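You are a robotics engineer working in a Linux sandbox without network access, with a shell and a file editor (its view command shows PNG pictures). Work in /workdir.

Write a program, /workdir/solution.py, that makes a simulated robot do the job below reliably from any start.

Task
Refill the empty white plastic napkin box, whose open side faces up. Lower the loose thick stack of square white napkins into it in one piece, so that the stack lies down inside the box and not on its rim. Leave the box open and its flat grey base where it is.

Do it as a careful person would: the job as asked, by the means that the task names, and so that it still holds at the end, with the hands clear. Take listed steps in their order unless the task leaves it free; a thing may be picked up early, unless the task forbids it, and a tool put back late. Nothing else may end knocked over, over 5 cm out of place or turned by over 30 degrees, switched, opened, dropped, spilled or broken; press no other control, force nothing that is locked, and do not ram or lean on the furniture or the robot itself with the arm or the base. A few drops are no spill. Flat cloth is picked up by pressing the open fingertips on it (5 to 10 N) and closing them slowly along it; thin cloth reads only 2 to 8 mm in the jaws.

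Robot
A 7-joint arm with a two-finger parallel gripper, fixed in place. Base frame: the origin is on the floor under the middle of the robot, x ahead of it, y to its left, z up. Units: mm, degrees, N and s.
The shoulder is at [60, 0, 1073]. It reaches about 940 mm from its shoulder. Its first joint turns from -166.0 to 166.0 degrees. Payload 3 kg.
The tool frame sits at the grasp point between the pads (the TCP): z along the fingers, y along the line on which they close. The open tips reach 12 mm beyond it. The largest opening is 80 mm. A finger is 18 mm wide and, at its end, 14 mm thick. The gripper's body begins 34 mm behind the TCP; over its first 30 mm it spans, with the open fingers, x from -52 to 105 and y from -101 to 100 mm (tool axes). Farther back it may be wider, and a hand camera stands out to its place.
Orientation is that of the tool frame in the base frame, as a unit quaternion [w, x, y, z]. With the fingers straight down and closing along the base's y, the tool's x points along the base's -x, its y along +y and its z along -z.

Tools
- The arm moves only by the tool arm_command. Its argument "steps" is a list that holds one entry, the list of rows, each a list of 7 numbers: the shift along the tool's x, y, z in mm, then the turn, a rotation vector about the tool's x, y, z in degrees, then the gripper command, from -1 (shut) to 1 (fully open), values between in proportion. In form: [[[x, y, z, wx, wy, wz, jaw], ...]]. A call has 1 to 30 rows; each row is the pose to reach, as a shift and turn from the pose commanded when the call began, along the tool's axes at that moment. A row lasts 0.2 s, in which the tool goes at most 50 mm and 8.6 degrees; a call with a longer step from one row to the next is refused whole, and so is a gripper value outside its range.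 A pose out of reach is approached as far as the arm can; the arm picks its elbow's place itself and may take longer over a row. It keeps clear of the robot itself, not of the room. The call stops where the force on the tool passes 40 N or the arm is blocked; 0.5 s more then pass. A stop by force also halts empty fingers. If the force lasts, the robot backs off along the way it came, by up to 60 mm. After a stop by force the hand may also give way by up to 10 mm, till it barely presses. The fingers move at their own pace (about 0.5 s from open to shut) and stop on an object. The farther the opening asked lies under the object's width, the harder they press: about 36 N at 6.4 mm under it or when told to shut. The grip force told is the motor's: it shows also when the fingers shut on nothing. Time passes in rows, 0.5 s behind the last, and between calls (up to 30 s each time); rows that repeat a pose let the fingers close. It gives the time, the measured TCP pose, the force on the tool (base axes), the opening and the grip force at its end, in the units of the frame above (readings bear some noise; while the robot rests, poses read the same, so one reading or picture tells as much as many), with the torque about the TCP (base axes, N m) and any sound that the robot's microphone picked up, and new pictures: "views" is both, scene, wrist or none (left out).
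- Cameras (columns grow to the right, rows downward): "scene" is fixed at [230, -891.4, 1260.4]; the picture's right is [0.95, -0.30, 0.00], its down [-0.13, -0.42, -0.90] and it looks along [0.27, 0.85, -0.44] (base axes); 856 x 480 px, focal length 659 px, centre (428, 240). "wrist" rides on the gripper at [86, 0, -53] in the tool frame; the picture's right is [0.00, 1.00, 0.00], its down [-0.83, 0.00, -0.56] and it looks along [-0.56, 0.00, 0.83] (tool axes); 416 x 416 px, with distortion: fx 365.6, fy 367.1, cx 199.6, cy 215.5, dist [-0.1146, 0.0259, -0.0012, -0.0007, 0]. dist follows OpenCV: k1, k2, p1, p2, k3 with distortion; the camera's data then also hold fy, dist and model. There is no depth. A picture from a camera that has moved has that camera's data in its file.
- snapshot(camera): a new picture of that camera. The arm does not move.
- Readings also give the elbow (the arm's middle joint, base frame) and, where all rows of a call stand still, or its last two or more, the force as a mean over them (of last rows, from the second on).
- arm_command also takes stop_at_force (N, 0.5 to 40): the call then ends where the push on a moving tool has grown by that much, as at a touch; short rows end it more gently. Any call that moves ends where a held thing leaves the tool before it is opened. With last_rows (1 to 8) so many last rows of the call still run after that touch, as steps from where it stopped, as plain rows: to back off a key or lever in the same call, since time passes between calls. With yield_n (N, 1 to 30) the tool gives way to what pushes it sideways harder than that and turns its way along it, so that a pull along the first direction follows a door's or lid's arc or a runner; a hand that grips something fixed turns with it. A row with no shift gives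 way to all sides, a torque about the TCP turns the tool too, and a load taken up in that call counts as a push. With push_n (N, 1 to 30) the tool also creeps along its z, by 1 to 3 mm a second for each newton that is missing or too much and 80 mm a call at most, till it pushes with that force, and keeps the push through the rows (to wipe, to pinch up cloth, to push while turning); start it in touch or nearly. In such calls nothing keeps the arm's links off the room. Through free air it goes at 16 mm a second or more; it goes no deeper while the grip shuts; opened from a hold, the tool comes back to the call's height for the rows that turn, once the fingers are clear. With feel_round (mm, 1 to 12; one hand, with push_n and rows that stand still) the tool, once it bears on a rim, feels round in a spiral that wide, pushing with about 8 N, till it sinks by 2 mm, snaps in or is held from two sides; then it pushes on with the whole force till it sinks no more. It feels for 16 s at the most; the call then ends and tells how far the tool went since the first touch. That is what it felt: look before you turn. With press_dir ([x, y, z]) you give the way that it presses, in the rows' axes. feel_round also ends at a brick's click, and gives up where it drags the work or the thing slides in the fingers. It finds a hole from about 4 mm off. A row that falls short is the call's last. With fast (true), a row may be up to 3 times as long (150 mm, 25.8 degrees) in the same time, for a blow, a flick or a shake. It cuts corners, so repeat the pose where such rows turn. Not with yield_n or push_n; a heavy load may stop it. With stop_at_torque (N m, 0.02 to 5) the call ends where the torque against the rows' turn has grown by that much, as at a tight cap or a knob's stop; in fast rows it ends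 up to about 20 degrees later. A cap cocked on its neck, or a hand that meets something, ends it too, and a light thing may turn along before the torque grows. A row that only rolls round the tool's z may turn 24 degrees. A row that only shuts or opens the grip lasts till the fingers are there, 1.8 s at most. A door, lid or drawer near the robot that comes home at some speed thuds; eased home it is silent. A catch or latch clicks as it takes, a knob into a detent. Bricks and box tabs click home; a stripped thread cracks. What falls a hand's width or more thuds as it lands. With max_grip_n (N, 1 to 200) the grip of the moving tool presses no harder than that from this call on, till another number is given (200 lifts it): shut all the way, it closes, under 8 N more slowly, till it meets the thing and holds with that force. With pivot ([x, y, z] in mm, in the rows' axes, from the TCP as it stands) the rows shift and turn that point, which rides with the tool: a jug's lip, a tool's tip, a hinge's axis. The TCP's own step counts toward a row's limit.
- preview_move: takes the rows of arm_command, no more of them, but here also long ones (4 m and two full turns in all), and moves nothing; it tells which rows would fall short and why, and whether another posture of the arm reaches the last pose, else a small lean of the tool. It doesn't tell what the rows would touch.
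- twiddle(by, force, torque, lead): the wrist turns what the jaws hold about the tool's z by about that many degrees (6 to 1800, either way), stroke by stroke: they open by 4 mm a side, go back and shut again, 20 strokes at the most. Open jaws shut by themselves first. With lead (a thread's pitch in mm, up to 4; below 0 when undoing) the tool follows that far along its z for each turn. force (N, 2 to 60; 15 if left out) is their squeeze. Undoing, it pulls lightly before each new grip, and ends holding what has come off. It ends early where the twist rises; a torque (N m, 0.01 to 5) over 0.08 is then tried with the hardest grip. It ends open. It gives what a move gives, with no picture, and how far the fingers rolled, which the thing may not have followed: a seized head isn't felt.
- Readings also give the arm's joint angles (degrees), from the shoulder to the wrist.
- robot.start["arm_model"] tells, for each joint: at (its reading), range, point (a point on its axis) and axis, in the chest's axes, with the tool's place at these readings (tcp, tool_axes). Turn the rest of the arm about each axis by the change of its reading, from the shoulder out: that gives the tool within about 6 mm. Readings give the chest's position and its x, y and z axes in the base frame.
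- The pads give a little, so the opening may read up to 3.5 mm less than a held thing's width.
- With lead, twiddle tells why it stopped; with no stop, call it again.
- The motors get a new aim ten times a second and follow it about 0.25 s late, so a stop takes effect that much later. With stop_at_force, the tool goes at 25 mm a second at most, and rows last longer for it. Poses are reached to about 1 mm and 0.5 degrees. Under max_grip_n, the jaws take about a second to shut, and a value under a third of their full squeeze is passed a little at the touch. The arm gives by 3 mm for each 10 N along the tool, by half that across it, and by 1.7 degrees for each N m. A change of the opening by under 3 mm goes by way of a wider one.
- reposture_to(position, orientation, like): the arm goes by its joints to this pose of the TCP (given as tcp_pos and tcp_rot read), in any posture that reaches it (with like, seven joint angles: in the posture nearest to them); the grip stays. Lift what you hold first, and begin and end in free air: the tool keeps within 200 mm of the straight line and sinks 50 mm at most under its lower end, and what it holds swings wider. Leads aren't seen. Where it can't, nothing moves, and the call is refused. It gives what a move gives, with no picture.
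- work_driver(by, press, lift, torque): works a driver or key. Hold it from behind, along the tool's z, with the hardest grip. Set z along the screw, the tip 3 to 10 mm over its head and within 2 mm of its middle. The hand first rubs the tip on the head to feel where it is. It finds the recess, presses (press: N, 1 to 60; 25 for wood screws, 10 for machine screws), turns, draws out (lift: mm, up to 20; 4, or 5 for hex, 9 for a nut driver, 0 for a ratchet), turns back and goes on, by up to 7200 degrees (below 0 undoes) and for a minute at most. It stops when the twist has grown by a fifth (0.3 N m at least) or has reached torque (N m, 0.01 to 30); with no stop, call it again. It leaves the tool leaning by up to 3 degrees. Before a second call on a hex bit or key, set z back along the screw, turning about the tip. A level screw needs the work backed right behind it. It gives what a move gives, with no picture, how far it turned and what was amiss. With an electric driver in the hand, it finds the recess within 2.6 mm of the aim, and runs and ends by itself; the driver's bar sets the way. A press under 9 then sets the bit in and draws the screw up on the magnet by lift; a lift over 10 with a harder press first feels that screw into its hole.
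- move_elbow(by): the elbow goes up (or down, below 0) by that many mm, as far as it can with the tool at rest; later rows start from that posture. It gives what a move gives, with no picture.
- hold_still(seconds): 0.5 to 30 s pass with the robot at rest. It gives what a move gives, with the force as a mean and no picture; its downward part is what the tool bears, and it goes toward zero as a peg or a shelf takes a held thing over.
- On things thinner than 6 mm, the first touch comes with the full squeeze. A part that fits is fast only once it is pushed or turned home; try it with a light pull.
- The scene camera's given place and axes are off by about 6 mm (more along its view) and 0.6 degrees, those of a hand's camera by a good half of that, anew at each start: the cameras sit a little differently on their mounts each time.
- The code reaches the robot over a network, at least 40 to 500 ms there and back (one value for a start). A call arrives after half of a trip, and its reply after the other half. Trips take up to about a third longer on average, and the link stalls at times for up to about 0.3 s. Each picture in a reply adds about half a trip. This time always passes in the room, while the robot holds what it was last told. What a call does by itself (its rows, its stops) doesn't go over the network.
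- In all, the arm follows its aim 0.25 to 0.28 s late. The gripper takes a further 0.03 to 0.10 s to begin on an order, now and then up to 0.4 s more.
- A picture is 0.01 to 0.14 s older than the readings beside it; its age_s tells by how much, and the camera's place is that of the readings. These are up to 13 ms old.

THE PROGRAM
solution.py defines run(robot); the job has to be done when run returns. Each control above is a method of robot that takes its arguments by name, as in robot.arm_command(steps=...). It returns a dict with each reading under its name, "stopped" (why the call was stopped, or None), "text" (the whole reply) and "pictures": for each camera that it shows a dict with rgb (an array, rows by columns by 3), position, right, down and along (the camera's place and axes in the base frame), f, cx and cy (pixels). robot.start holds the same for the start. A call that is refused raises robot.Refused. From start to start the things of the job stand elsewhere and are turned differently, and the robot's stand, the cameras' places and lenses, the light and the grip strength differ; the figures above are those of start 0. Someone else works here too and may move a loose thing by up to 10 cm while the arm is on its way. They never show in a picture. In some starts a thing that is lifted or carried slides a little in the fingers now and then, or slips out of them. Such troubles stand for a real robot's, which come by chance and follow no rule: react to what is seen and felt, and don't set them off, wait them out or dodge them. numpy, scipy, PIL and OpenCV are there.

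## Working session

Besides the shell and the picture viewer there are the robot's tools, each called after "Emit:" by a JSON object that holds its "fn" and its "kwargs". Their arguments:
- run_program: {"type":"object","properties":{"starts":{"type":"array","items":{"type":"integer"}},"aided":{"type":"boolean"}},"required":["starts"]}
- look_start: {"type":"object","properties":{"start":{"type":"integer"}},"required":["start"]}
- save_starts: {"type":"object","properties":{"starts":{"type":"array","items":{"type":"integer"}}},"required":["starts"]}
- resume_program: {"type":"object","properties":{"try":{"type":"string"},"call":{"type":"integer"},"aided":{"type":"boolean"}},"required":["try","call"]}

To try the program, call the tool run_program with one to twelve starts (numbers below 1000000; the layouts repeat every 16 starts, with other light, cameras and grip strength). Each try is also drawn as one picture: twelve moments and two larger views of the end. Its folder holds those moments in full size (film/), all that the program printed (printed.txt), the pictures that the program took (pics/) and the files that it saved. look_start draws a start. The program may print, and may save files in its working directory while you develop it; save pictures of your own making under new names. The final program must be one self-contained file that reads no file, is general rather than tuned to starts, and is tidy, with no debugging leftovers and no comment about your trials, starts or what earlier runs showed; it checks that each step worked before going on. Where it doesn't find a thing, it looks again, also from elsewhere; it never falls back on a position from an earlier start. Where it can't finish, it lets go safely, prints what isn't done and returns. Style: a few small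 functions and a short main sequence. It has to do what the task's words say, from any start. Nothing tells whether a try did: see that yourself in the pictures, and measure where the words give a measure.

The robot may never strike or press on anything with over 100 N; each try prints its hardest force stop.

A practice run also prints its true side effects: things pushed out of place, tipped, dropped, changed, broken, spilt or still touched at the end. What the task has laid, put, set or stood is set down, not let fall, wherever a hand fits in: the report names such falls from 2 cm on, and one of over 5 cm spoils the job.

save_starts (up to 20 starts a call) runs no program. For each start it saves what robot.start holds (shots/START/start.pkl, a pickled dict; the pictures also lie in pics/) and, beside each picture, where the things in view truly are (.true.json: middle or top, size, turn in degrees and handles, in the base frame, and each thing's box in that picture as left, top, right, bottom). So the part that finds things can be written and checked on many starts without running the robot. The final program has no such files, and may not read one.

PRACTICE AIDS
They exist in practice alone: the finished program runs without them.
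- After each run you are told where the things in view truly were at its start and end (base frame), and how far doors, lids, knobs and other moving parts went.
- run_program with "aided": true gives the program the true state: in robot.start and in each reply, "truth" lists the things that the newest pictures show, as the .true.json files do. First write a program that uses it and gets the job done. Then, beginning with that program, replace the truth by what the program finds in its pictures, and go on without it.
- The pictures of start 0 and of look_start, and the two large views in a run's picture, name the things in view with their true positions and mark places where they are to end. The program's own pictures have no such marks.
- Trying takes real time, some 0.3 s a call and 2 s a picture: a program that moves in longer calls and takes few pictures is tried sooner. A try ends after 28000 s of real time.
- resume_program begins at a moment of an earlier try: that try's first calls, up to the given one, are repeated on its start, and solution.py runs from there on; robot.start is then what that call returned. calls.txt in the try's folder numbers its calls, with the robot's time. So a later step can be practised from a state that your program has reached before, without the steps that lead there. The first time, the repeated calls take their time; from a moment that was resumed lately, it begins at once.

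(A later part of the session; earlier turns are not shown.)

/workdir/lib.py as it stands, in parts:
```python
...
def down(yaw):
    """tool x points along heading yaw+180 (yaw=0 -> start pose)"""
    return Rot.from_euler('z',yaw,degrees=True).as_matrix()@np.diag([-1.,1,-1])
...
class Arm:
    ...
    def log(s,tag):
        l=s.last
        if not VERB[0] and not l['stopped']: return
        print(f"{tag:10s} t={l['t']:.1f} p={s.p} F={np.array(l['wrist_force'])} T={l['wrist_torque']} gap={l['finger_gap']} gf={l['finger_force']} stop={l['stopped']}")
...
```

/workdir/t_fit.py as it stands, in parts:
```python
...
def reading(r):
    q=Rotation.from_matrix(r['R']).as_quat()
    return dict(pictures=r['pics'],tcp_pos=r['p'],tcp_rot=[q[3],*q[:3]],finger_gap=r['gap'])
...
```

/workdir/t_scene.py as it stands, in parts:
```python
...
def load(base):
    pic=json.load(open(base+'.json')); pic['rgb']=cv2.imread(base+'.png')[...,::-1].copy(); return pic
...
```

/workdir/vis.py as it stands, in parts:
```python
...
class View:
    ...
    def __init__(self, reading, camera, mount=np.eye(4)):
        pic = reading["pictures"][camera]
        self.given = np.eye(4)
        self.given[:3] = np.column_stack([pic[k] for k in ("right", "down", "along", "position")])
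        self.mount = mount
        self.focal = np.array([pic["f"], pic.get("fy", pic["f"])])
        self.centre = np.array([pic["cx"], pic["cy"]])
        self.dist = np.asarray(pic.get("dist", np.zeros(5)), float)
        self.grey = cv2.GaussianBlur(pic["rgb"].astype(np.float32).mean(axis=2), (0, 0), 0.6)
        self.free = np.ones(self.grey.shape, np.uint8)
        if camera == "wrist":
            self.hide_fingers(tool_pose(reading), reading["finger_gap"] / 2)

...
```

```bash
cd /workdir && cat solution.py && cat t_fit.py && ls runs | tail -20
```

```text
import sys,pickle,json; sys.path.insert(0,'/workdir')
from lib import *
VERB[0]=False
Arm.log=lambda s,t:None
def rel(a,head):
    c,yaw=true_frame(a); d=down(head).T@(c-a.p)
    return dict(gap=a.last['finger_gap'],gf=a.last['finger_force'],d=d.round(1).tolist(),dyaw=round(wrap90(yaw+45-head),1))
def trial(a,rng,home,out,REC,k):
    c,yaw=true_frame(a)
    phi=np.degrees(np.arctan2(c[1],c[0]-60))
    P=dict(mode=str(rng.choice(['direct','stage','ramp'])),d0=round(rng.uniform(48,63),1),z=round(rng.uniform(775,780),1),f=float(rng.choice([18,24,30])),lat=round(rng.uniform(-1,1),1),ye=round(rng.uniform(-1,1),1))
    if k==0: P.update(mode='direct',d0=60,z=779,f=25,lat=0,ye=0)
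    head=phi+wrap90(yaw+45-phi)+P['ye']
    H=down(head); R=H
    g=c+H[:,0]*P['d0']+H[:,1]*P['lat']; g[2]=P['z']
    w=2*(72-P['d0']+9); j=min(1,(w+12)/40-1)
    a.move(g+[0,0,25],R,jaw=j,step=48)
    a.move(g,R,step=12,hold=2)
    P['d0']=round(-rel(a,head)['d'][0],1)
    if P['mode']=='direct': a.move(jaw=-1,hold=1,max_grip_n=P['f'])
    elif P['mode']=='stage':
        a.move(jaw=-1,hold=1,max_grip_n=7); P['g1']=a.last['finger_gap']; a.move(jaw=-1,hold=1,max_grip_n=P['f'])
    else:
        a.cmd([[0,0,0,0,0,0,max(-1,(w+12-3.5*i)/40-1)] for i in range(1,14)],max_grip_n=P['f'])
    a.look('wrist'); P['closed']=rel(a,head); P['zt']=round(a.p[2],1)
    r=a.move(a.cp+[0,0,32],step=10)
    if not r['stopped']:
        t=home+H[:,0]*60; t[2]=a.cp[2]
        r=a.move(t,step=15)
    s=a.look('wrist'); P['lifted']=rel(a,head); P['stop']=bool(r['stopped'])
    REC.append(dict(tag='held',pics=s['pictures'],p=a.p,R=a.R,truth=a.truth,gap=a.last['finger_gap'],P=P)); pickle.dump(REC,open('rec.pkl','wb'))
    a.move(a.cp*[1,1,0]+[0,0,P['z']+3],step=10)
    a.move(jaw=.85)
    a.move(a.cp+[0,0,25],views='wrist')
    out.write(json.dumps(P)+'\n'); out.flush()
def run(robot):
    a=Arm(robot); rng=np.random.default_rng(int(abs(a.p[0])*10+abs(a.p[1])*1000+robot.start['pictures']['wrist']['rgb'].sum()))
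    out=open('trials.txt','w'); REC=[]
    c,yaw=true_frame(a); phi=np.degrees(np.arctan2(c[1],c[0]-60)); H=down(phi+wrap90(yaw+45-phi))
    a.move(c+H[:,0]*60+[0,0,110],H,step=48,views='wrist')
    home=true_frame(a)[0].astype(float)
    for k in range(13): trial(a,rng,home,out,REC,k)
import pickle,glob,time
from vis import *
np.set_printoptions(precision=1,suppress=True,linewidth=150)
def reading(r):
    q=Rotation.from_matrix(r['R']).as_quat()
    return dict(pictures=r['pics'],tcp_pos=r['p'],tcp_rot=[q[3],*q[:3]],finger_gap=r['gap'])
def tr(r,name):
    for t in r['truth']:
        if t['name']==name and 'centre' in t: return t
def w90(a): return (a+45)%90-45
def syaw(t):
    k=np.array(t['corners'])[:,:2]; e=k-np.roll(k,1,0)
    return np.degrees(np.angle(np.exp(4j*np.arctan2(e[:,1],e[:,0])).sum())/4)
if __name__=='__main__':
  for s in (1,3,6,7,8,10,11,15):
    R={r['tag']:r for r in pickle.load(open(f'runs/007_start{s}/rec.pkl','rb'))[::-1]}
    t0=time.time()
    b=tr(R['b2'],'napkin box'); bc=np.array(b['centre'])+[0,0,30]
    vs=[View(reading(R[k]),'wrist') for k in ('b1','b2','b3')]
    c=search(vs[0],'box',bc+[20,20,0],150); T=c[0][0]
    T,q=fit(vs,'box',T,(20,20,10,.01,.01,5),calibrate=True); M=vs[0].mount
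    print(s,[round(x[1],2) for x in c],'box',T[:3,3]-bc,f'{w90(yaw(T)-b["yaw"]):.1f}',np.array(q)[:,0]*100,'mount',M[:3,3],Rotation.from_matrix(M[:3,:3]).as_rotvec(degrees=True)*10)
    st=tr(R['s2'],'napkin stack'); sc=np.array(st['centre'])+[0,0,17]
    vs=[View(reading(R[k]),'wrist',M) for k in ('s1','s2')]
    c=search(vs[0],'stack',sc+[20,20,0],150); S=c[0][0]
    S,q=fit(vs,'stack',S,(20,20,10,.01,.01,5))
    print('   ',[round(x[1],2) for x in c],'stack',S[:3,3]-sc,f'{w90(yaw(S)-syaw(st)):.1f}',np.array(q)[:,0]*100)
    H=None
    for k in ('grip','lift','over'):
        tool=tool_pose(reading(R[k]))
        if H is None: H=np.linalg.inv(tool)@S
        v=View(reading(R[k]),'wrist',M); S2,q=fit([v],'stack',tool@H,(5,5,5,5,5,5)); H=np.linalg.inv(tool)@S2
        st=tr(R[k],'napkin stack')
        print('      ',k,tool[:3,:3].T@(place(S2,[0,0,-17])-st['centre']),f'dyaw {w90(yaw(S2)-syaw(st)):.1f} tilt {tilt(S2):.1f}',np.array(q[0])*[100,1],end='')
        if k=='over':
            v.hide(stack_corners(S2)); T2,q=fit([v],'box',T,(10,10,1,.01,.01,5)); print(' box',T2[:3,3]-bc,f'{w90(yaw(T2)-b["yaw"]):.1f}',np.array(q[0])*[100,1],end='')
        print()
    print(f'   {time.time()-t0:.1f}s')
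def overlay(v,kind,T,rgb,span=2,sc=3):
    im=cv2.resize(rgb[...,::-1],None,fx=sc,fy=sc,interpolation=cv2.INTER_CUBIC)
    for c in cv2.findContours(cv2.resize(1-v.free,None,fx=sc,fy=sc,interpolation=cv2.INTER_NEAREST),cv2.RETR_LIST,cv2.CHAIN_APPROX_SIMPLE)[0]: cv2.polylines(im,[c],True,(255,100,0),1)
    f=lambda p:((p+.5)*sc-.5).round().astype(np.int32)
    for a,b,o in outline(v,kind,T): cv2.polylines(im,[f(v.project(place(T,np.linspace(a,b,12))))],False,(0,255,0),1)
    for p in edge_points(v,kind,T,span): cv2.circle(im,tuple(f(p[3:5]).tolist()),2,(0,0,255) if p[7] else (0,255,255),-1)
    return im
008_start29
008_start30
008_start34
008_start36
008_start37
009_start20
009_start36
009_start4
010_start12
010_start13
010_start14
010_start2
010_start36
010_start4
010_start42
010_start48
010_start5
010_start50
010_start8
010_start9
```

View /workdir/start0/pics/000_scene.png

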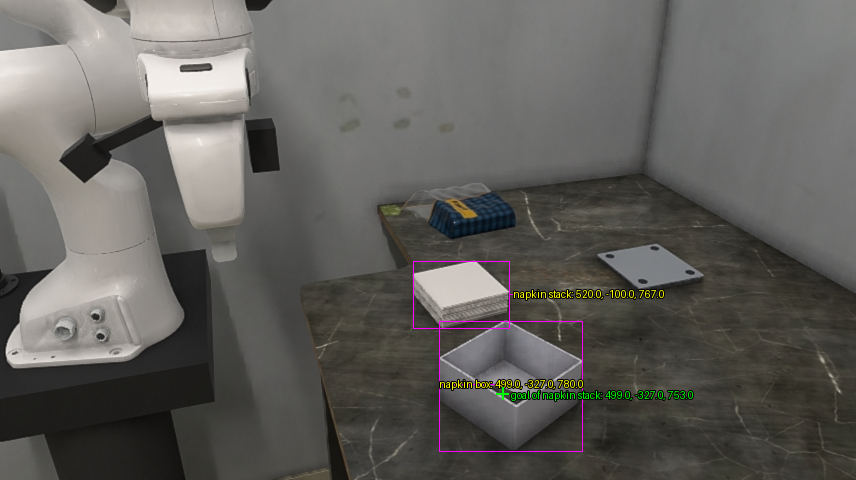

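```bash
cd /workdir && ls runs/007_start1 runs/007_start1/* | head -60; cat runs/007_start1/calls.txt | cut -c1-200 | head -40; cat t_scene.py; cat mont.py; nproc
```

```text
runs/007_start1/calls.txt
runs/007_start1/film.png
runs/007_start1/printed.txt
runs/007_start1/rec.pkl
runs/007_start1/solution.py

runs/007_start1:
calls.txt
film
film.png
pics
printed.txt
rec.pkl
solution.py

runs/007_start1/film:
00_0s.png
01_5s.png
02_5s.png
03_11s.png
04_16s.png
05_16s.png
06_23s.png
07_23s.png
08_29s.png
09_35s.png
10_35s.png
11_38s.png

runs/007_start1/pics:
000_scene.json
000_scene.png
000_wrist.json
000_wrist.png
001_wrist.json
001_wrist.png
002_wrist.json
002_wrist.png
004_wrist.json
004_wrist.png
005_wrist.json
005_wrist.png
007_wrist.json
007_wrist.png
008_wrist.json
008_wrist.png
010_wrist.json
010_wrist.png
012_wrist.json
012_wrist.png
014_wrist.json
014_wrist.png
015_scene.json
015_scene.png
015_wrist.json
015_wrist.png
016_wrist.json
016_wrist.png
017_wrist.json
017_wrist.png
1 2.6 s arm_command
2 5.4 s arm_command
3 8.0 s arm_command
4 10.9 s arm_command
5 12.8 s arm_command
6 16.2 s arm_command
7 17.6 s arm_command
8 19.8 s arm_command
9 22.7 s arm_command
10 25.5 s arm_command
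11 29.3 s arm_command
12 31.6 s arm_command
13 33.5 s arm_command
14 35.1 s arm_command
15 36.1 s arm_command
16 37.7 s arm_command
import glob,json,time,re,sys
from vis import *
def load(base):
    pic=json.load(open(base+'.json')); pic['rgb']=cv2.imread(base+'.png')[...,::-1].copy(); return pic
ST={0:(520,-100),1:(438,368),2:(438,368),3:(368,368),4:(332,-474),5:(403,332),6:(438,368),7:(403,332),8:(438,368),9:(438,438),10:(570,-100),11:(438,368),12:(403,403),13:(438,438),14:(368,368),15:(520,-100)}
BX={0:(499,-327,-65),1:(580,167,-98),2:(730,362,-144),3:(582,263,55),4:(393,-781,146),5:(0,0,0),6:(643,289,138),7:(564,232,-32),8:(561,218,34),9:(704,498,-142),10:(503,-389,83),11:(681,343,27),12:(618,335,-147),13:(717,359,-59),14:(511,114,48),15:(356,-251,-84)}
if __name__=='__main__':
  for d in sorted(glob.glob('shots/*'),key=lambda d:int(d[6:])):
    s=int(d[6:]); v=View({'pictures':{'scene':load(d+'/pics/000_scene')}},'scene'); t=time.time(); o=f'{s:3d}'
    for kind,z,tr in (('stack',784,ST[s%16]),('box',810,BX[s%16])):
        r=search(v,kind,np.array([400,0,z]),900)
        o+=f' {kind}:'+''.join(f" {sc:.2f}@{np.linalg.norm(T[:2,3]-tr[:2]):<4.0f}" for T,sc in r)
        if kind=='box' and r: o+=f" dyaw {(yaw(r[0][0])-tr[2]+45)%90-45:.0f}"+(f' {r[0][0][:2,3]}' if s==5 else '')
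    print(o,f'{time.time()-t:.1f}s')
import sys,glob,cv2,numpy as np,json,os
# usage: mont.py rundir cam [first last] [crop x0 y0 x1 y1] 
def mont(files,out,crop=None,scale=1,cols=4):
    ims=[]
    for f in files:
        im=cv2.imread(f)
        if crop: im=im[crop[1]:crop[3],crop[0]:crop[2]]
        im=cv2.resize(im,None,fx=scale,fy=scale,interpolation=cv2.INTER_CUBIC if scale>1 else cv2.INTER_AREA)
        cv2.putText(im,os.path.basename(f)[:-4],(4,16),0,.5,(0,255,255),1); ims.append(im)
    while len(ims)%cols: ims.append(np.zeros_like(ims[0]))
    cv2.imwrite(out,np.vstack([np.hstack(ims[i:i+cols]) for i in range(0,len(ims),cols)]))
if __name__=='__main__':
    import argparse
    ap=argparse.ArgumentParser(); ap.add_argument('run'); ap.add_argument('cam'); ap.add_argument('-r',nargs=2,type=int,default=[0,999]); ap.add_argument('-c',nargs=4,type=int); ap.add_argument('-s',type=float,default=1); ap.add_argument('-n',type=int,default=4); ap.add_argument('-o',default='/tmp/m.png')
    a=ap.parse_args()
    d=glob.glob(f'/workdir/runs/{a.run}*')[0]
    fs=[f for f in sorted(glob.glob(f'{d}/pics/*_{a.cam}.png')) if a.r[0]<=int(os.path.basename(f)[:3])<=a.r[1]]
    mont(fs,a.o,a.c,a.s,a.n)
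2
```

```bash
cd /workdir && cat > t4.py <<'E'
from t_fit import *
import glob
ims=[]
for d in sorted(glob.glob('runs/010_*')):
    R=pickle.load(open(d+'/rec.pkl','rb'))
    good=[r for r in R if abs(r['P']['lifted']['d'][2]-r['P']['closed']['d'][2])<7]
    bad=[r for r in R if abs(r['P']['lifted']['d'][2]-r['P']['closed']['d'][2])>=7]
    print(d,len(good),len(bad))
    for L in (good[:1],bad[:1]):
        for r in L:
            im=r['pics']['wrist']['rgb'][200:,:,::-1].copy()
            cv2.putText(im,f"{d[14:]} {r['P']['lifted']['d']} g{r['gap']}",(2,12),0,.45,(0,255,255),1); ims.append(im)
ims=ims[:20]
while len(ims)%4: ims.append(ims[0]*0)
cv2.imwrite('/tmp/m.png',np.vstack([np.hstack(ims[i:i+4]) for i in range(0,len(ims),4)]))
E
python3 t4.py
```

```text
runs/010_start12 12 1
runs/010_start13 10 3
runs/010_start14 8 5
runs/010_start2 9 4
runs/010_start36 11 2
runs/010_start4 9 4
runs/010_start42 12 1
runs/010_start48 10 3
runs/010_start5 9 4
runs/010_start50 12 1
runs/010_start8 11 2
runs/010_start9 10 3
```

View /tmp/m.png

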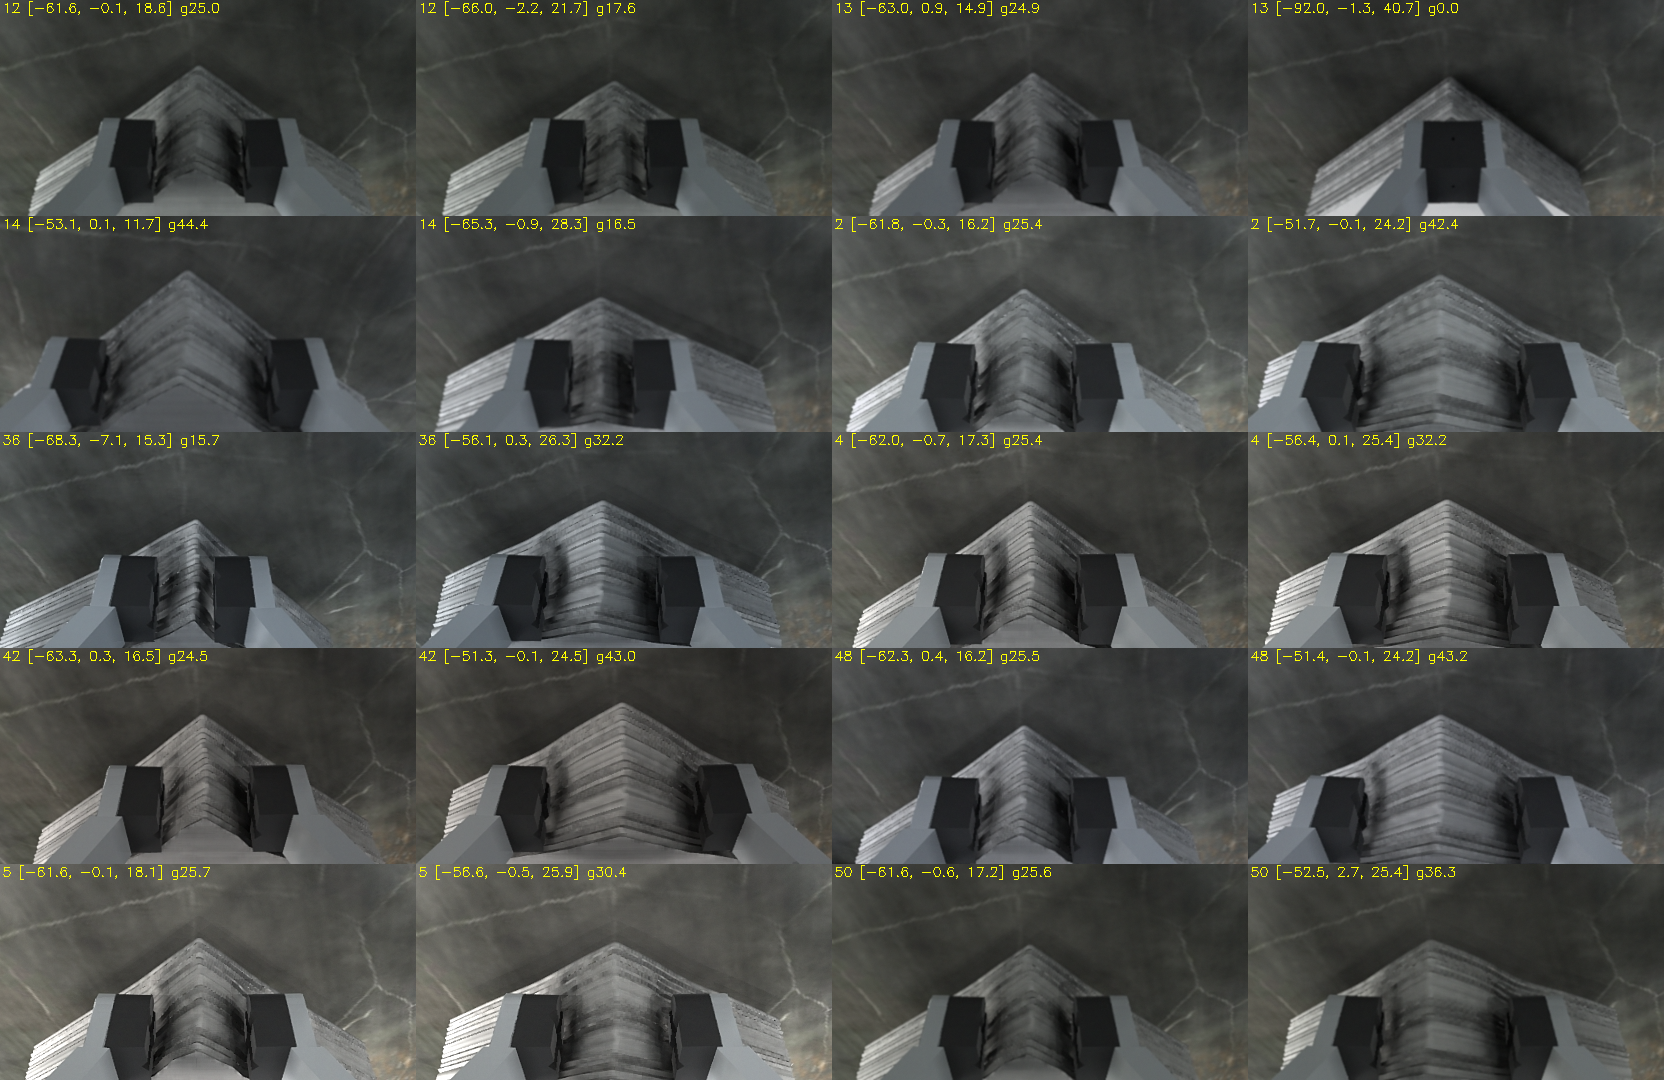

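```bash
cd /workdir && cat > main.py <<'E'
"""Lay the stack of napkins into the open napkin box.

The stack is wider than the jaws, so it is pinched across one corner, carried level and lowered
until the fingertips are just over the rim. A slack grip then lets it sink to the box's floor.
Lengths are in mm and angles in degrees. Poses are 4 x 4; that of a thing is that of its top.
"""
import cv2
import numpy as np
from scipy.ndimage import map_coordinates, uniform_filter1d
from scipy.optimize import least_squares
from scipy.spatial.transform import Rotation

COUNTER = 750.0                         # rough height to search at; true heights are measured
SIDE = {"stack": 104.3, "box": 113.5}   # of the stack, and of the middle line of the box's rim
HIGH = {"stack": 34.0, "box": 60.0}
SQUARE = np.array([[1, 1, 0], [-1, 1, 0], [-1, -1, 0], [1, -1, 0]]) / 2
SHOULDER = np.array([60.0, 0.0])
PINCH_OUT, PINCH_DOWN = 61.0, 6.0       # the TCP from the middle of the stack's top
GOOD_GAP = (20.0, 33.0)                 # opening of the jaws on a well pinched corner
CARRY = 60.0                            # the TCP over the rim on the way


class Trouble(Exception):
    """A step has not worked."""


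# ---------------------------------------------------------------- poses

def pose(shift=(0, 0, 0), turn=(0, 0, 0)):
    T = np.eye(4)
    T[:3, :3] = Rotation.from_rotvec(turn, degrees=True).as_matrix()
    T[:3, 3] = shift
    return T


def place(T, points):
    return np.asarray(points, float) @ T[:3, :3].T + T[:3, 3]


def between(A, B):
    """B in the frame of A."""
    return np.linalg.inv(A) @ B


def raised(T, by):
    return pose((0, 0, by)) @ T


def yaw(T):
    return np.degrees(np.arctan2(T[1, 0], T[0, 0]))


def tilt(T):
    return np.degrees(np.arccos(min(abs(T[2, 2]), 1)))


def bearing(point):
    return np.degrees(np.arctan2(point[1] - SHOULDER[1], point[0] - SHOULDER[0]))


def hand(point, heading, lean=0):
    """Fingers down, the wrist camera looking toward `heading`; `lean` tips that side down."""
    return pose(point, (0, 0, heading)) @ pose(turn=(0, 180 + lean, 0))


def tool_pose(reading):
    w, x, y, z = reading["tcp_rot"]
    return pose(reading["tcp_pos"], Rotation.from_quat([x, y, z, w]).as_rotvec(degrees=True))


def polar(T):
    """Radius, bearing and height round the shoulder, wrist turn within its free range, two leans."""
    heading, *leans = Rotation.from_matrix(T[:3, :3] * [-1, 1, -1]).as_euler("ZYX", degrees=True)
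    round_by = bearing(T[:, 3])
    turn = (heading - round_by + 135) % 360 - 135
    return np.array([np.linalg.norm(T[:2, 3] - SHOULDER), round_by, T[2, 3], turn, *leans])


def path(start, goal, step):
    """Poses up to `goal`, at most `step` and 8 degrees apart, that swing round the robot."""
    a, b = polar(start), polar(goal)
    d = b - a
    length = np.linalg.norm([d[0], np.radians(d[1]) * max(a[0], b[0]), d[2]])
    angle = np.hypot(d[1] + d[3], d[4]) + abs(d[5])
    poses = []
    for radius, round_by, z, turn, *leans in np.linspace(a, b, 2 + int(max(length / step, angle / 8)))[1:]:
        T = pose((*SHOULDER, z), (0, 0, round_by)) @ pose((radius, 0, 0))
        T[:3, :3] = Rotation.from_euler("ZYX", [round_by + turn, *leans], degrees=True).as_matrix() * [-1, 1, -1]
        poses.append(T)
    return poses


def corners(stack):
    """The stack's four top corners, then the four under them."""
    top = SQUARE * SIDE["stack"]
    return place(stack, np.vstack([top, top - [0, 0, HIGH["stack"]]]))


# ---------------------------------------------------------------- seeing

def camera_pose(picture):
    return np.vstack([np.column_stack([picture[k] for k in ("right", "down", "along", "position")]), [0, 0, 0, 1]])


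class View:
    """One picture with its camera; `mount` corrects the camera's given pose."""

    def __init__(self, reading, camera, mount=np.eye(4)):
        picture = reading["pictures"][camera]
        self.given, self.mount = camera_pose(picture), mount
        self.focal = np.array([picture["f"], picture.get("fy", picture["f"])])
        self.centre = np.array([picture["cx"], picture["cy"]])
        self.dist = picture.get("dist", np.zeros(5))
        self.grey = cv2.GaussianBlur(picture["rgb"].astype(np.float32).mean(axis=2), (0, 0), 0.6)
        self.free = np.ones(self.grey.shape, np.uint8)
        if camera == "wrist":
            self.hide_fingers(tool_pose(reading), reading["finger_gap"] / 2)

    def hide_fingers(self, tool, half_gap):
        for side in (1, -1):
            for sections in (((12, 0, 13), (-10, 0, 14)), ((-1, 8, 15), (-28, 12, 28))):
                self.hide(place(tool, [(x, side * (half_gap + y), z) for z, *ys in sections
                                       for y in ys for x in (-8, 8)]))

    def hide(self, points):
        hull = cv2.convexHull(self.project(points).astype(np.int32))
        cv2.fillConvexPoly(self.free, hull, 0)
        cv2.polylines(self.free, [hull], True, 0, 7)

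    def eye(self):
        return (self.given @ self.mount)[:3, 3]

    def project(self, points):
        q = place(np.linalg.inv(self.given @ self.mount), points)
        x, y = np.moveaxis(np.clip(q[..., :2] / np.maximum(q[..., 2:], 1), -1.2, 1.2), -1, 0)
        k1, k2, p1, p2, k3 = self.dist
        r = x * x + y * y
        g = 1 + r * (k1 + r * (k2 + r * k3))
        bent = [x * g + 2 * p1 * x * y + p2 * (r + 2 * x * x), y * g + p1 * (r + 2 * y * y) + 2 * p2 * x * y]
        return np.stack(bent, -1) * self.focal + self.centre

    def sample(self, points):
        """Brightness at these points of the room, and whether they are in sight."""
        at = np.moveaxis(self.project(points), -1, 0)[::-1]
        return map_coordinates(self.grey, at, order=1, mode="nearest"), map_coordinates(self.free, at, order=0) > 0


def square_score(light, seen, kind, cell, k):
    """For each cell of a top-down picture, how well the thing, set upright, fits around it."""
    half = int(round(SIDE[kind] / cell / 2))
    sides = []
    for axis in (0, 1):
        order = 1 if axis == 0 else -1
        smooth = cv2.blur(light, (5, 1)[::order])
        before, after = np.roll(smooth, k, axis), np.roll(smooth, -k, axis)
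        ok = seen * np.roll(seen, k, axis) * np.roll(seen, -k, axis)
        for sign in (1, -1):
            edge = (smooth - np.maximum(before, after)) / 0.15 if kind == "box" else sign * (before - after) / 0.3
            line = cv2.blur(np.clip(edge, -0.5, 1) * ok, (2 * half - 3, 1)[::order])
            sides.append(np.roll(line, -sign * half, axis))
    score = np.mean(np.sqrt(np.maximum(sides, 0)), axis=0)
    if kind == "stack":     # its top is plain, and about the brightest thing in sight
        inside = (2 * half - 9,) * 2
        mean = cv2.blur(light, inside)
        spread = np.sqrt(np.maximum(cv2.blur(light * light, inside) - mean * mean, 0))
        score += 0.6 * np.minimum(mean - np.percentile(light[seen > 0], 99.5), 0) - spread
    return score


def search(view, kind, plane, reach, cell=2.0):
    """Up to three (score, pose) of the thing in `plane`, within `reach` of that plane's origin."""
    n = int((reach + SIDE[kind]) / cell)
    steps = np.arange(-n, n + 1) * cell
    grid = np.dstack([*np.meshgrid(steps, steps), np.zeros((2 * n + 1,) * 2)])
    grey, seen = view.sample(place(plane, grid))
    if seen.sum() < 500:
        return []
    layers = np.dstack([np.log(grey + 10), seen]).astype(np.float32)
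    k = int(np.clip(np.linalg.norm(view.eye() - plane[:3, 3]) / view.focal[0] * 1.6 + 1, 2, 4))
    best, turn = np.full(seen.shape, -1.0), np.zeros(seen.shape)
    for angle in range(0, 90, 3):
        M = cv2.getRotationMatrix2D((n, n), angle, 1)
        light, ok = cv2.split(cv2.warpAffine(layers, M, seen.shape))
        score = square_score(light, np.floor(ok + 0.01), kind, cell, k)
        score = cv2.warpAffine(score, M, seen.shape, flags=cv2.WARP_INVERSE_MAP | cv2.INTER_NEAREST)
        turn[score > best] = angle
        best = np.maximum(best, score)
    radius = np.linalg.norm(place(plane, grid)[..., :2] - SHOULDER, axis=-1)
    best[(radius < 250) | (radius > 1000) | (np.linalg.norm(grid, axis=-1) > reach)] = -1
    found = []
    while len(found) < 3 and best.max() > 0.25:
        at = np.unravel_index(best.argmax(), best.shape)
        found.append((best[at], plane @ pose(grid[at], (0, 0, turn[at]))))
        best[np.linalg.norm(grid - grid[at], axis=-1) < 60] = -1
    return found


def outline(view, kind, T):
    """Points of the box's rim or the stack's silhouette in its own frame, with the ways along and out."""
    top, drop = SQUARE * SIDE[kind], np.array([0, 0, -HIGH[kind]])
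    eye = place(np.linalg.inv(T), view.eye())
    outs = SQUARE + np.roll(SQUARE, 1, 0)
    facing = (outs @ eye > SIDE[kind] / 2) & (kind == "stack")
    edges = [(top[i - 1] + drop * facing[i], top[i] + drop * facing[i], outs[i]) for i in range(4)]
    for i in np.flatnonzero(facing != np.roll(facing, -1)):
        across = np.cross(top[i] - eye, drop)
        edges.append((top[i], top[i] + drop, across / np.linalg.norm(across) * np.sign(across @ top[i])))
    rows = []
    for a, b, out in edges:
        length = np.linalg.norm(b - a)
        rows += [(a + (b - a) * s / length, (b - a) / length, out) for s in np.arange(4, length - 3, 6)]
    return np.moveaxis(np.array(rows), 1, 0)


def edge_points(view, kind, T, span):
    """Outline points in sight; for each, the pixel, normal and contrast of the best edge within `span`."""
    points, ways, outs = outline(view, kind, T)
    shifts = np.arange(-span - 3, span + 3.01, 0.25)
    lines = points[:, None] + shifts[:, None] * outs[:, None]
    grey, seen = view.sample(place(T, [lines + s * ways[:, None] for s in np.linspace(-2.5, 2.5, 6)]))
    light, seen = np.log(grey.mean(axis=0) + 10), seen.all(axis=0)
    width = 3 if kind == "box" else 4
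    light = light if kind == "box" else uniform_filter1d(light, 7)
    fall = (np.roll(light, width, 1) - np.roll(light, -width, 1)) * np.roll(seen, 7, 1) * np.roll(seen, -7, 1)
    if kind == "box":       # the rim is a bright line: a rise and then a fall
        fall = np.sqrt(np.maximum(np.roll(fall, -5, 1), 0) * np.maximum(-np.roll(fall, 5, 1), 0))
    best = np.arange(len(points)), 12 + fall[:, 12:-12].argmax(axis=1)
    pixels = view.project(place(T, lines[best]))
    normals = (view.project(place(T, lines[best] + ways)) - pixels)[:, ::-1] * [1, -1]
    normals /= np.linalg.norm(normals, axis=1, keepdims=True) + 1e-9
    keep = seen[:, len(shifts) // 2 - 7:len(shifts) // 2 + 8].all(axis=1)
    return points[keep], pixels[keep], normals[keep], fall[best][keep]


def fit(views, kind, T, freedom, spans=(8, 4, 2, 2), calibrate=False):
    """Fit the thing's outline to the views; `freedom` tells how far (3 shifts, 3 turns) T may be off.

    Returns the pose and the share of the outline that matches in the worst view.
    With `calibrate` the views' common mount is fitted too."""
    scale = np.array([*freedom, *((3, 3, 3, 0.4, 0.4, 0.4) if calibrate else ())], float)

    def moved(x):
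        x = x * scale
        for view in views if calibrate else ():
            view.mount = pose(x[6:9], x[9:])
        return T @ pose(x[:3], x[3:6])

    def misses(x, edges):
        now = moved(x)
        return [np.where(contrast > 0.04, ((view.project(place(now, points)) - pixels) * normals).sum(axis=1), 99)
                for view, (points, pixels, normals, contrast) in zip(views, edges)]

    def cost(x, edges, soft):
        miss = np.concatenate(misses(x, edges)) / soft
        return np.concatenate([np.sign(miss) * np.sqrt(np.log1p(miss * miss)), x])

    x = np.zeros(len(scale))
    for span in spans:
        edges = [edge_points(view, kind, moved(x), span) for view in views]
        x = least_squares(cost, x, args=(edges, span / 2.5), max_nfev=30).x
    return moved(x), min((abs(miss) < 2).sum() / max(len(miss), 12) for miss in misses(x, edges))


# ---------------------------------------------------------------- moving

class Arm:
    """The robot with its newest reading."""

    def __init__(self, robot):
        self.robot, self.now, self.jaw = robot, robot.start, 1.0
        self.home = self.pose()
        self.camera = between(self.home, camera_pose(robot.start["pictures"]["wrist"]))
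        self.mount = np.eye(4)

    def pose(self):
        return tool_pose(self.now)

    def gap(self):
        return self.now["finger_gap"]

    def rows(self, start, poses):
        steps = [between(start, T) for T in poses]
        return [[[*map(float, T[:3, 3]), *map(float, Rotation.from_matrix(T[:3, :3]).as_rotvec(degrees=True)), self.jaw]
                 for T in steps]]

    def reaches(self, goal):
        return "every row is in reach" in self.robot.preview_move(steps=self.rows(self.pose(), [goal]))["text"]

    def go(self, goal, step=45, **options):
        """Move to the pose and come to rest; tells whether nothing stopped the arm."""
        start = self.pose()
        poses = path(start, goal, step) + [goal]
        for i in range(0, len(poses), 20):
            self.now = self.robot.arm_command(steps=self.rows(start, poses[i:i + 20]), **options)
            if self.now["stopped"]:
                return False
            start = poses[i:i + 20][-1]
        return True

    def must_go(self, goal, step=45, **options):
        if not self.go(goal, step, **options):
            raise Trouble(f"the arm stopped: {self.now['stopped']}")

    def grip(self, opening, force=24):
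        self.jaw = float(min(opening / 40 - 1, 1))
        self.now = self.robot.arm_command(steps=[[[0, 0, 0, 0, 0, 0, self.jaw]] * 2], max_grip_n=force)

    def look(self):
        return View({**self.now, "pictures": self.robot.snapshot(camera="wrist")["pictures"]}, "wrist", self.mount)

    def viewpoint(self, target, heading, lean, distance):
        """The tool pose from which the wrist camera has `target` in the middle of its picture."""
        return hand(target, heading, lean) @ pose(-place(self.camera, (0, 0, distance)))


# ---------------------------------------------------------------- finding

def planes(kind, spot):
    """Where the thing's top may lie: first level on the counter, then (the stack) on the rim or aslant."""
    top = pose((*spot[:2], COUNTER + HIGH[kind]))
    yield [top]
    if kind == "stack":
        yield [raised(top, HIGH["box"])] + [raised(top, 35) @ pose(turn=(angle * np.cos(a), angle * np.sin(a), 0))
                                            for angle in (15, 30) for a in np.arange(8) * np.pi / 4]


def survey(arm, kind, spot):
    """Measure the thing near `spot` with the wrist camera from several sides; None if it isn't there."""
    arm.must_go(arm.viewpoint((*spot[:2], COUNTER + HIGH[kind]), bearing(spot) + 130, 25, 320))
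    first = arm.look()
    for group in planes(kind, spot):
        score, T = max((hit for plane in group for hit in search(first, kind, plane, 130)),
                       key=lambda hit: hit[0], default=(0, None))
        if score > 0.6:
            break
    else:
        return None
    views = []
    for turn, lean, distance in ((130, 25, 230), (40, 0, 210), (-50, 25, 280)):
        goal = arm.viewpoint(T[:3, 3], bearing(T[:, 3]) + turn, lean, distance)
        if arm.reaches(goal):
            arm.must_go(goal)
            views.append(arm.look())
    calibrate = kind == "stack" and np.array_equal(arm.mount, np.eye(4))
    lean = 5 if kind == "stack" else 0.01
    T, share = fit(views or [first], kind, T, (20, 20, 15, lean, lean, 5), calibrate=calibrate)
    if share < 0.6:
        return None
    arm.mount = (views or [first])[0].mount
    return T


def find(arm, kind, last=None):
    """The thing's pose: look where it was last, then where the scene camera shows its like."""
    def spots():
        if last is not None:
            yield last[:3, 3]
            arm.must_go(arm.home)
        for _ in range(2):
            view = View(arm.robot.snapshot(camera="scene"), "scene")
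            for _, T in search(view, kind, pose((400, 0, COUNTER + HIGH[kind])), 900):
                yield T[:3, 3]
            arm.must_go(arm.home)

    for spot in spots():
        T = survey(arm, kind, spot)
        if T is not None:
            return T
    raise Trouble(f"the {kind} was not found")


def lies_in(stack, box):
    offset = between(box, stack)[:3, 3]
    return abs(offset[:2]).max() < 8 and tilt(stack) < 6 and abs(offset[2] + HIGH["box"] - HIGH["stack"]) < 9


# ---------------------------------------------------------------- the job

def pinch_pose(stack, corner):
    return stack @ hand((0, 0, -PINCH_DOWN), 45 + 90 * corner) @ pose((PINCH_OUT, 0, 0))


def choose_corner(stack, box):
    """The corner that is easy to reach, lies high and keeps the hand off the box."""
    def cost(corner):
        T = pinch_pose(stack, corner)
        crowding = max(215 - np.linalg.norm(place(T, (26, 0, 0))[:2] - box[:2, 3]), 0)
        return abs(polar(T)[3] - 10) + 2 * crowding - 10 * T[2, 3]
    return min(range(4), key=cost)


def pinch(arm, stack, corner):
    """Take the stack by a corner; returns the stack's pose in the tool's frame."""
    arm.grip(54)
    for height in (110, 30):
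        arm.must_go(pinch_pose(stack, corner) @ pose((0, 0, -height)))
        seen, share = fit([arm.look()], "stack", stack, (3, 3, 0.3, 0.1, 0.1, 2), spans=(6, 3, 2))
        if share < 0.5:
            raise Trouble("the stack is no longer where it was")
        if height > 100:
            stack = seen
    arm.must_go(pinch_pose(stack, corner), 5, stop_at_force=5)
    arm.grip(0, force=7)        # a soft first touch centres the corner instead of squeezing it out
    arm.grip(0)
    if not GOOD_GAP[0] < arm.gap() < GOOD_GAP[1]:
        raise Trouble("the corner is not well pinched")
    return pose((-1.3, 0, 0)) @ between(pinch_pose(stack, corner), stack)


def check_hold(arm, view, pinched):
    """The stack's pose in the tool's frame as it hangs now, if it is still fit to go in."""
    def contrast(sag):
        seen = edge_points(view, "stack", arm.pose() @ pose(turn=(0, sag, 0)) @ pinched, 1.5)[3]
        return np.minimum(seen, 0.3).sum() / max(len(seen), 12)

    sag = max(range(0, 66, 2), key=contrast)
    if not GOOD_GAP[0] < arm.gap() < GOOD_GAP[1] or sag > 14:
        raise Trouble("the stack has slipped in the fingers")
    return pose(turn=(0, 3.5, 0)) @ pinched


def over_box(box, held, lean=0):
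    """The tool pose that centres the held stack in the box, the fingertips just over the rim."""
    heading = bearing(box[:, 3]) + (yaw(box) - bearing(box[:, 3])) % 90 - 45
    T = hand((0, 0, 0), heading, lean)
    T = pose(turn=(0, 0, (yaw(box) - yaw(T @ held) + 45) % 90 - 45)) @ T
    middle = place(T @ held, (0, 0, -HIGH["stack"] / 2))
    tips = place(T, [(-9, 0, 12), (9, 0, 12)])[:, 2].min()
    return pose(box[:3, 3] - [*middle[:2], tips - 2]) @ T


def carry(arm, pinched, box):
    """Bring the stack over the box, watching both; returns its pose in the tool's frame and the box's."""
    arm.must_go(arm.pose() @ pose((0, 0, -30)), 10)
    held = check_hold(arm, arm.look(), pinched)
    arm.must_go(raised(arm.pose(), max(box[2, 3] + CARRY - arm.pose()[2, 3], 0)), 15)
    for T in path(arm.pose(), raised(over_box(box, held), CARRY - 14), 20)[::-4][::-1]:
        arm.must_go(T, 21)
        view = arm.look()
        held = check_hold(arm, view, pinched)
    view.hide(corners(arm.pose() @ held))
    box, share = fit([view], "box", box, (6, 6, 0.3, 0.01, 0.01, 4))
    if share < 0.6:
        raise Trouble("the box is no longer where it was")
    return held, box


def lower(arm, held, box):
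    """Let the stack into the box, far corner first, and ease it down onto the floor."""
    lean = next((lean for lean in (12, 8, 4) if arm.reaches(over_box(box, held, lean))), 0)
    arm.must_go(raised(over_box(box, held), 30), 10)
    arm.go(raised(over_box(box, held), 9), 3, stop_at_force=4)
    arm.go(over_box(box, held, lean), 1.5, stop_at_force=4)
    for force in (12, 6):
        arm.grip(0, force)


def let_go(arm):
    arm.grip(arm.gap() + 14)
    arm.go(raised(arm.pose(), 90), 15)


def run(robot):
    arm, stack, box = Arm(robot), None, None
    for attempt in range(2):
        try:
            stack = find(arm, "stack", stack)
            box = find(arm, "box", box)
            if lies_in(stack, box):
                print("The stack lies in the box.")
                return
            pinched = pinch(arm, stack, choose_corner(stack, box))
            held, box = carry(arm, pinched, box)
            lower(arm, held, box)
            stack = box
        except (Trouble, robot.Refused) as trouble:
            print(trouble)
            return
        let_go(arm)
    print("Not done")
E
cat > devtail.py <<'E'


# ================= development recorder
import pickle as _pk, sys as _sys
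_LOG=[]
class _Proxy:
    def __init__(s,r): s._r=r; s.start=r.start; s.Refused=r.Refused; _LOG.append(('call','start',{},dict(r.start),''))
    def __getattr__(s,n):
        f=getattr(s._r,n)
        def g(**kw):
            fr=_sys._getframe(1); names=[]
            while fr and len(names)<5: names.append(fr.f_code.co_name); fr=fr.f_back
            r=f(**kw); _LOG.append(('call',n,kw,dict(r),'<'.join(names))); return r
        return g
def _wrap(name):
    f=globals()[name]
    def g(*a,**k):
        r=f(*a,**k)
        _LOG.append(('fn',name,[x for x in a if isinstance(x,(str,np.ndarray,int,float))],r,[x.mount for x in a if isinstance(x,Arm)]+[x[0].mount for x in a if isinstance(x,list)])); return r
    globals()[name]=g
for _n in ('fit','survey','pinch','check_hold','carry','lies_in'): _wrap(_n)
_run=run
def run(robot):
    try: _run(_Proxy(robot))
    finally: _pk.dump(_LOG,open('log.pkl','wb'))
E
cat main.py devtail.py > solution.py; python3 -c "import solution"
```

```text
(no output)
```

Emit:
{"fn": "run_program", "kwargs": {"starts": [0,4,9], "aided": true}}

```text
start 0: the program ran to its end; ended at 94 s after 75 calls; force stops 0; side effects: none; picture: runs/011_start0/film.png
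truly, at the start (base frame, mm): napkin stack middle [520.0, -100.0, 767.0]; napkin box top [499.0, -327.0, 753.0], turned -65.0 degrees; napkin box middle [499.0, -327.0, 780.0], turned -65.0 degrees
truly, at the end (base frame, mm): napkin stack middle [497.0, -325.0, 769.0]; napkin box top [500.0, -327.0, 753.0], turned -65.0 degrees; napkin box middle [500.0, -327.0, 780.0], turned -65.0 degrees
The stack lies in the box.

start 4: the program ran to its end; ended at 75 s after 70 calls; force stops 0; side effects: none; picture: runs/011_start4/film.png
truly, at the start (base frame, mm): napkin stack middle [332.0, -474.0, 767.0]
truly, at the end (base frame, mm): napkin stack middle [397.0, -806.0, 769.0]; napkin box middle [399.0, -806.0, 780.0], turned 145.0 degrees; napkin box base middle [561.0, -702.0, 757.0], turned -133.0 degrees; napkin wrapper middle [619.0, -353.0, 769.0]
the corner is not well pinched

start 9: the program ran to its end; ended at 128 s after 91 calls; force stops 0; side effects: none; picture: runs/011_start9/film.png
truly, at the start (base frame, mm): napkin stack middle [438.0, 438.0, 767.0]
truly, at the end (base frame, mm): napkin stack middle [707.0, 499.0, 769.0]
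the stack was not found
```

```bash
cd /workdir && cat > show.py <<'E'
import pickle,sys,glob
from main import *
np.set_printoptions(precision=1,suppress=True,linewidth=170)
def w90(a): return (a+45)%90-45
def syaw(t):
    k=np.array(t['corners'])[:,:2]; e=k-np.roll(k,1,0)
    return np.degrees(np.angle(np.exp(4j*np.arctan2(e[:,1],e[:,0])).sum())/4)
def upd(tr,r):
    for t in r.get('truth') or []:
        if 'centre' in t: tr[t['name']]=t
def err(kind,T,tr):
    t=tr.get('napkin '+kind)
    if t is None or T is None: return ''
    c=place(T,(0,0,-HIGH[kind]/2)); y=syaw(t) if kind=='stack' else t['yaw']
    return f"err {c-t['centre']} dyaw {w90(yaw(T)-y):.1f} tilt {tilt(T):.1f}"
def show(d,moves=False):
    L=pickle.load(open(d+'/log.pkl','rb')); tr={}; n=-1; print('==',d)
    for e in L:
        if e[0]=='call':
            r=e[3]; upd(tr,r); n+=1
            if e[1] in('arm_command','start'):
                now=r
                if moves or r.get('stopped'): print(f"  {n} {e[4][:40]:40s} p={np.array(r['tcp_pos'])} gap {r['finger_gap']} F={r['wrist_force']} {r.get('stopped')}")
        elif e[1]=='fit': print(f"  {n} fit {e[2][0]} {e[3][0][:3,3]} share {e[3][1]:.2f}",err(e[2][0],e[3][0],tr),'mount',e[4][0][:3,3],Rotation.from_matrix(e[4][0][:3,:3]).as_rotvec(degrees=True)*10)
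        elif e[1]=='survey':
            if e[3] is None: print(f"  {n} survey {e[2]} None")
        elif e[1] in('pinch','check_hold'):
            T=tool_pose(now); t=tr.get('napkin stack')
            if t: print(f"  {n} {e[1]} gap {now['finger_gap']} est {place(e[3],(0,0,-17))} true {place(np.linalg.inv(T),t['centre'])} dyaw {w90(yaw(T@e[3])-syaw(t)):.1f}")
            else: print(f"  {n} {e[1]} gap {now['finger_gap']} est {place(e[3],(0,0,-17))}")
        elif e[1]=='lies_in': print(f"  {n} lies_in",e[3],between(e[2][1],e[2][0])[:3,3],f'{tilt(e[2][0]):.1f}')
if __name__=='__main__':
    for d in sorted(glob.glob('runs/'+sys.argv[1]+'*')): show(d,len(sys.argv)>2)
E
python3 show.py 011
```

```text
== runs/011_start0
  12 fit stack [ 519.6 -100.3  784.9] share 1.00 err [-0.5 -0.3  0.9] dyaw -0.1 tilt 0.4 mount [ 2.   0.8 -8.7] [-2.  -0.1  1.3]
  25 fit box [ 498.8 -326.7  809.7] share 1.00 err [-0.2  0.3 -0.3] dyaw 0.3 tilt 0.0 mount [ 2.   0.8 -8.7] [-2.  -0.1  1.3]
  25 lies_in False [115.6 195.8 -24.8] 0.4
  28 fit stack [ 520.  -100.2  784.5] share 1.00 err [-0.1 -0.3  0.5] dyaw -0.3 tilt 0.4 mount [ 2.   0.8 -8.7] [-2.  -0.1  1.3]
  30 fit stack [ 520.  -100.6  784.5] share 1.00 err [-0.1 -0.6  0.5] dyaw -0.2 tilt 0.4 mount [ 2.   0.8 -8.7] [-2.  -0.1  1.3]
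  33 pinch gap 26.4 est [-62.3  -0.   11. ] true [-62.9   0.9  11.8] dyaw -0.9
  35 check_hold gap 26.4 est [-61.5  -0.   14.8] true [-62.    0.7  15.9] dyaw -1.0
  38 check_hold gap 26.4 est [-61.5  -0.   14.8] true [-62.2   0.3  16.2] dyaw -1.3
  40 check_hold gap 26.4 est [-61.5  -0.   14.8] true [-62.1   0.6  16.9] dyaw -1.5
  42 check_hold gap 26.2 est [-61.5  -0.   14.8] true [-62.8   0.3  16.6] dyaw -1.4
  44 check_hold gap 26.2 est [-61.5  -0.   14.8] true [-62.3   0.4  17.3] dyaw -1.3
  44 fit box [ 498.8 -326.7  809.8] share 0.93 err [-0.2  0.3 -0.2] dyaw 0.4 tilt 0.0 mount [ 2.   0.8 -8.7] [-2.  -0.1  1.3]
  63 fit stack [ 497.5 -326.2  785.8] share 0.65 err [ 0.7 -0.9 -0.2] dyaw 0.0 tilt 1.2 mount [ 2.   0.8 -8.7] [-2.  -0.1  1.3]
  75 fit box [ 499.5 -326.5  810.1] share 1.00 err [-0.5  0.5  0.1] dyaw 0.1 tilt 0.0 mount [ 2.   0.8 -8.7] [-2.  -0.1  1.3]
  75 lies_in True [ -1.7   1.1 -24.3] 1.2
== runs/011_start4
  12 fit stack [ 332.1 -473.9  784.9] share 0.99 err [-0.   0.1  0.9] dyaw -0.1 tilt 0.4 mount [0.5 2.1 2.3] [ 1.4  0.5 -0. ]
  21 fit box [ 393.4 -780.3  810.6] share 1.00 err [0.4 0.7 0.6] dyaw -0.1 tilt 0.0 mount [0.5 2.1 2.3] [ 1.4  0.5 -0. ]
  21 lies_in False [219.4 222.4 -25.7] 0.4
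  24 fit stack [ 332.7 -474.1  784.5] share 1.00 err [ 0.6 -0.1  0.5] dyaw -0.1 tilt 0.4 mount [0.5 2.1 2.3] [ 1.4  0.5 -0. ]
  26 fit stack [ 332.3 -474.5  784.5] share 1.00 err [ 0.2 -0.5  0.5] dyaw -0.0 tilt 0.4 mount [0.5 2.1 2.3] [ 1.4  0.5 -0. ]
  29 pinch gap 26.2 est [-62.3   0.   11. ] true [-62.9  -0.5  12.2] dyaw 0.2
  31 check_hold gap 26.0 est [-61.5   0.   14.8] true [-61.9  -0.4  17.6] dyaw -0.6
  34 check_hold gap 26.0 est [-61.5   0.   14.8] true [-62.    0.   16.8] dyaw -0.5
  36 check_hold gap 26.0 est [-61.5   0.   14.8] true [-61.4  -0.2  17.4] dyaw -0.4
  38 check_hold gap 26.0 est [-61.5   0.   14.8] true [-61.4  -0.3  16.6] dyaw -0.2
  40 check_hold gap 26.0 est [-61.5   0.   14.8] true [-61.8  -0.5  17.2] dyaw -0.3
  42 check_hold gap 26.0 est [-61.5   0.   14.8] true [-61.6   0.3  16.7] dyaw -0.4
  42 fit box [ 393.3 -780.3  810.5] share 1.00 err [0.3 0.7 0.5] dyaw -0.1 tilt 0.0 mount [0.5 2.1 2.3] [ 1.4  0.5 -0. ]
  57 fit stack [ 391.2 -768.9  794.5] share 0.92 err [-1.   8.1  8.5] dyaw 0.3 tilt 0.7 mount [0.5 2.1 2.3] [ 1.4  0.5 -0. ]
  62 fit box [ 393.2 -779.2  810. ] share 1.00 err [ 0.2 -0.2 -0. ] dyaw 0.0 tilt 0.0 mount [0.5 2.1 2.3] [ 1.4  0.5 -0. ]
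  62 lies_in False [  7.5   7.5 -15.5] 0.7
  65 fit stack [ 391.  -767.7  793.9] share 0.90 err [-1.2  9.2  7.9] dyaw -0.1 tilt 0.7 mount [0.5 2.1 2.3] [ 1.4  0.5 -0. ]
  67 fit stack [ 390.8 -766.1  793.9] share 0.96 err [-1.4 10.9  7.9] dyaw 0.3 tilt 0.7 mount [0.5 2.1 2.3] [ 1.4  0.5 -0. ]
== runs/011_start9
  13 fit stack [438.6 437.7 787. ] share 1.00 err [ 0.6 -0.5  3. ] dyaw -0.3 tilt 0.6 mount [ 0.7  7.  -0.8] [3.8 7.7 0.1]
  24 fit box [704.  497.3 811.7] share 0.88 err [ 0.  -0.7  1.7] dyaw -0.6 tilt 0.0 mount [ 0.7  7.  -0.8] [3.8 7.7 0.1]
  24 lies_in False [-247.1  113.6  -24.8] 0.6
  27 fit stack [439.  438.  786.2] share 1.00 err [ 1.  -0.2  2.2] dyaw -0.3 tilt 0.7 mount [ 0.7  7.  -0.8] [3.8 7.7 0.1]
  29 fit stack [439.2 439.5 786.1] share 1.00 err [1.2 1.3 2.1] dyaw -0.3 tilt 0.7 mount [ 0.7  7.  -0.8] [3.8 7.7 0.1]
  32 pinch gap 27.4 est [-62.3  -0.   11. ] true [-62.7   1.1  13.2] dyaw -0.8
  34 check_hold gap 27.3 est [-61.5  -0.   14.8] true [-62.2   0.4  15.1] dyaw -1.0
  37 check_hold gap 27.3 est [-61.5  -0.   14.8] true [-61.7   0.4  15.3] dyaw -1.0
  39 check_hold gap 27.3 est [-61.5  -0.   14.8] true [-62.4   0.7  16.3] dyaw -0.4
  41 check_hold gap 27.0 est [-61.5  -0.   14.8] true [-61.6   0.4  17. ] dyaw -0.2
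  43 check_hold gap 27.0 est [-61.5  -0.   14.8] true [-61.9   0.3  17.9] dyaw 0.2
  43 fit box [705.6 497.9 811.7] share 0.92 err [ 1.6 -0.1  1.7] dyaw -0.8 tilt 0.0 mount [ 0.7  7.  -0.8] [3.8 7.7 0.1]
  49 grip<lower<run<run<<module>              p=[698.5 441.  827.2] gap 17.8 F=[0.5, -0.3, -0.4] stopped in row 2: the held thing left the tool; the commanded pose is now the measured one
  60 fit stack [710.6 494.9 794. ] share 0.59 err [ 2.2 -5.5  8.1] dyaw -1.5 tilt 6.8 mount [ 0.7  7.  -0.8] [3.8 7.7 0.1]
  60 survey ['stack', array([705.6, 497.9, 811.7])] None
  64 survey ['stack', array([1020.,  104.,  784.])] None
  73 fit stack [709.8 494.1 797. ] share 0.44 err [ 1.1 -6.6 11.1] dyaw -1.8 tilt 8.1 mount [ 0.7  7.  -0.8] [3.8 7.7 0.1]
  73 survey ['stack', array([692., 550., 784.])] None
  75 survey ['stack', array([618., 620., 784.])] None
  79 survey ['stack', array([1020.,  104.,  784.])] None
  88 fit stack [710.1 494.8 795.4] share 0.43 err [ 1.5 -5.8  9.5] dyaw -1.4 tilt 7.5 mount [ 0.7  7.  -0.8] [3.8 7.7 0.1]
  88 survey ['stack', array([692., 550., 784.])] None
  90 survey ['stack', array([618., 620., 784.])] None
```

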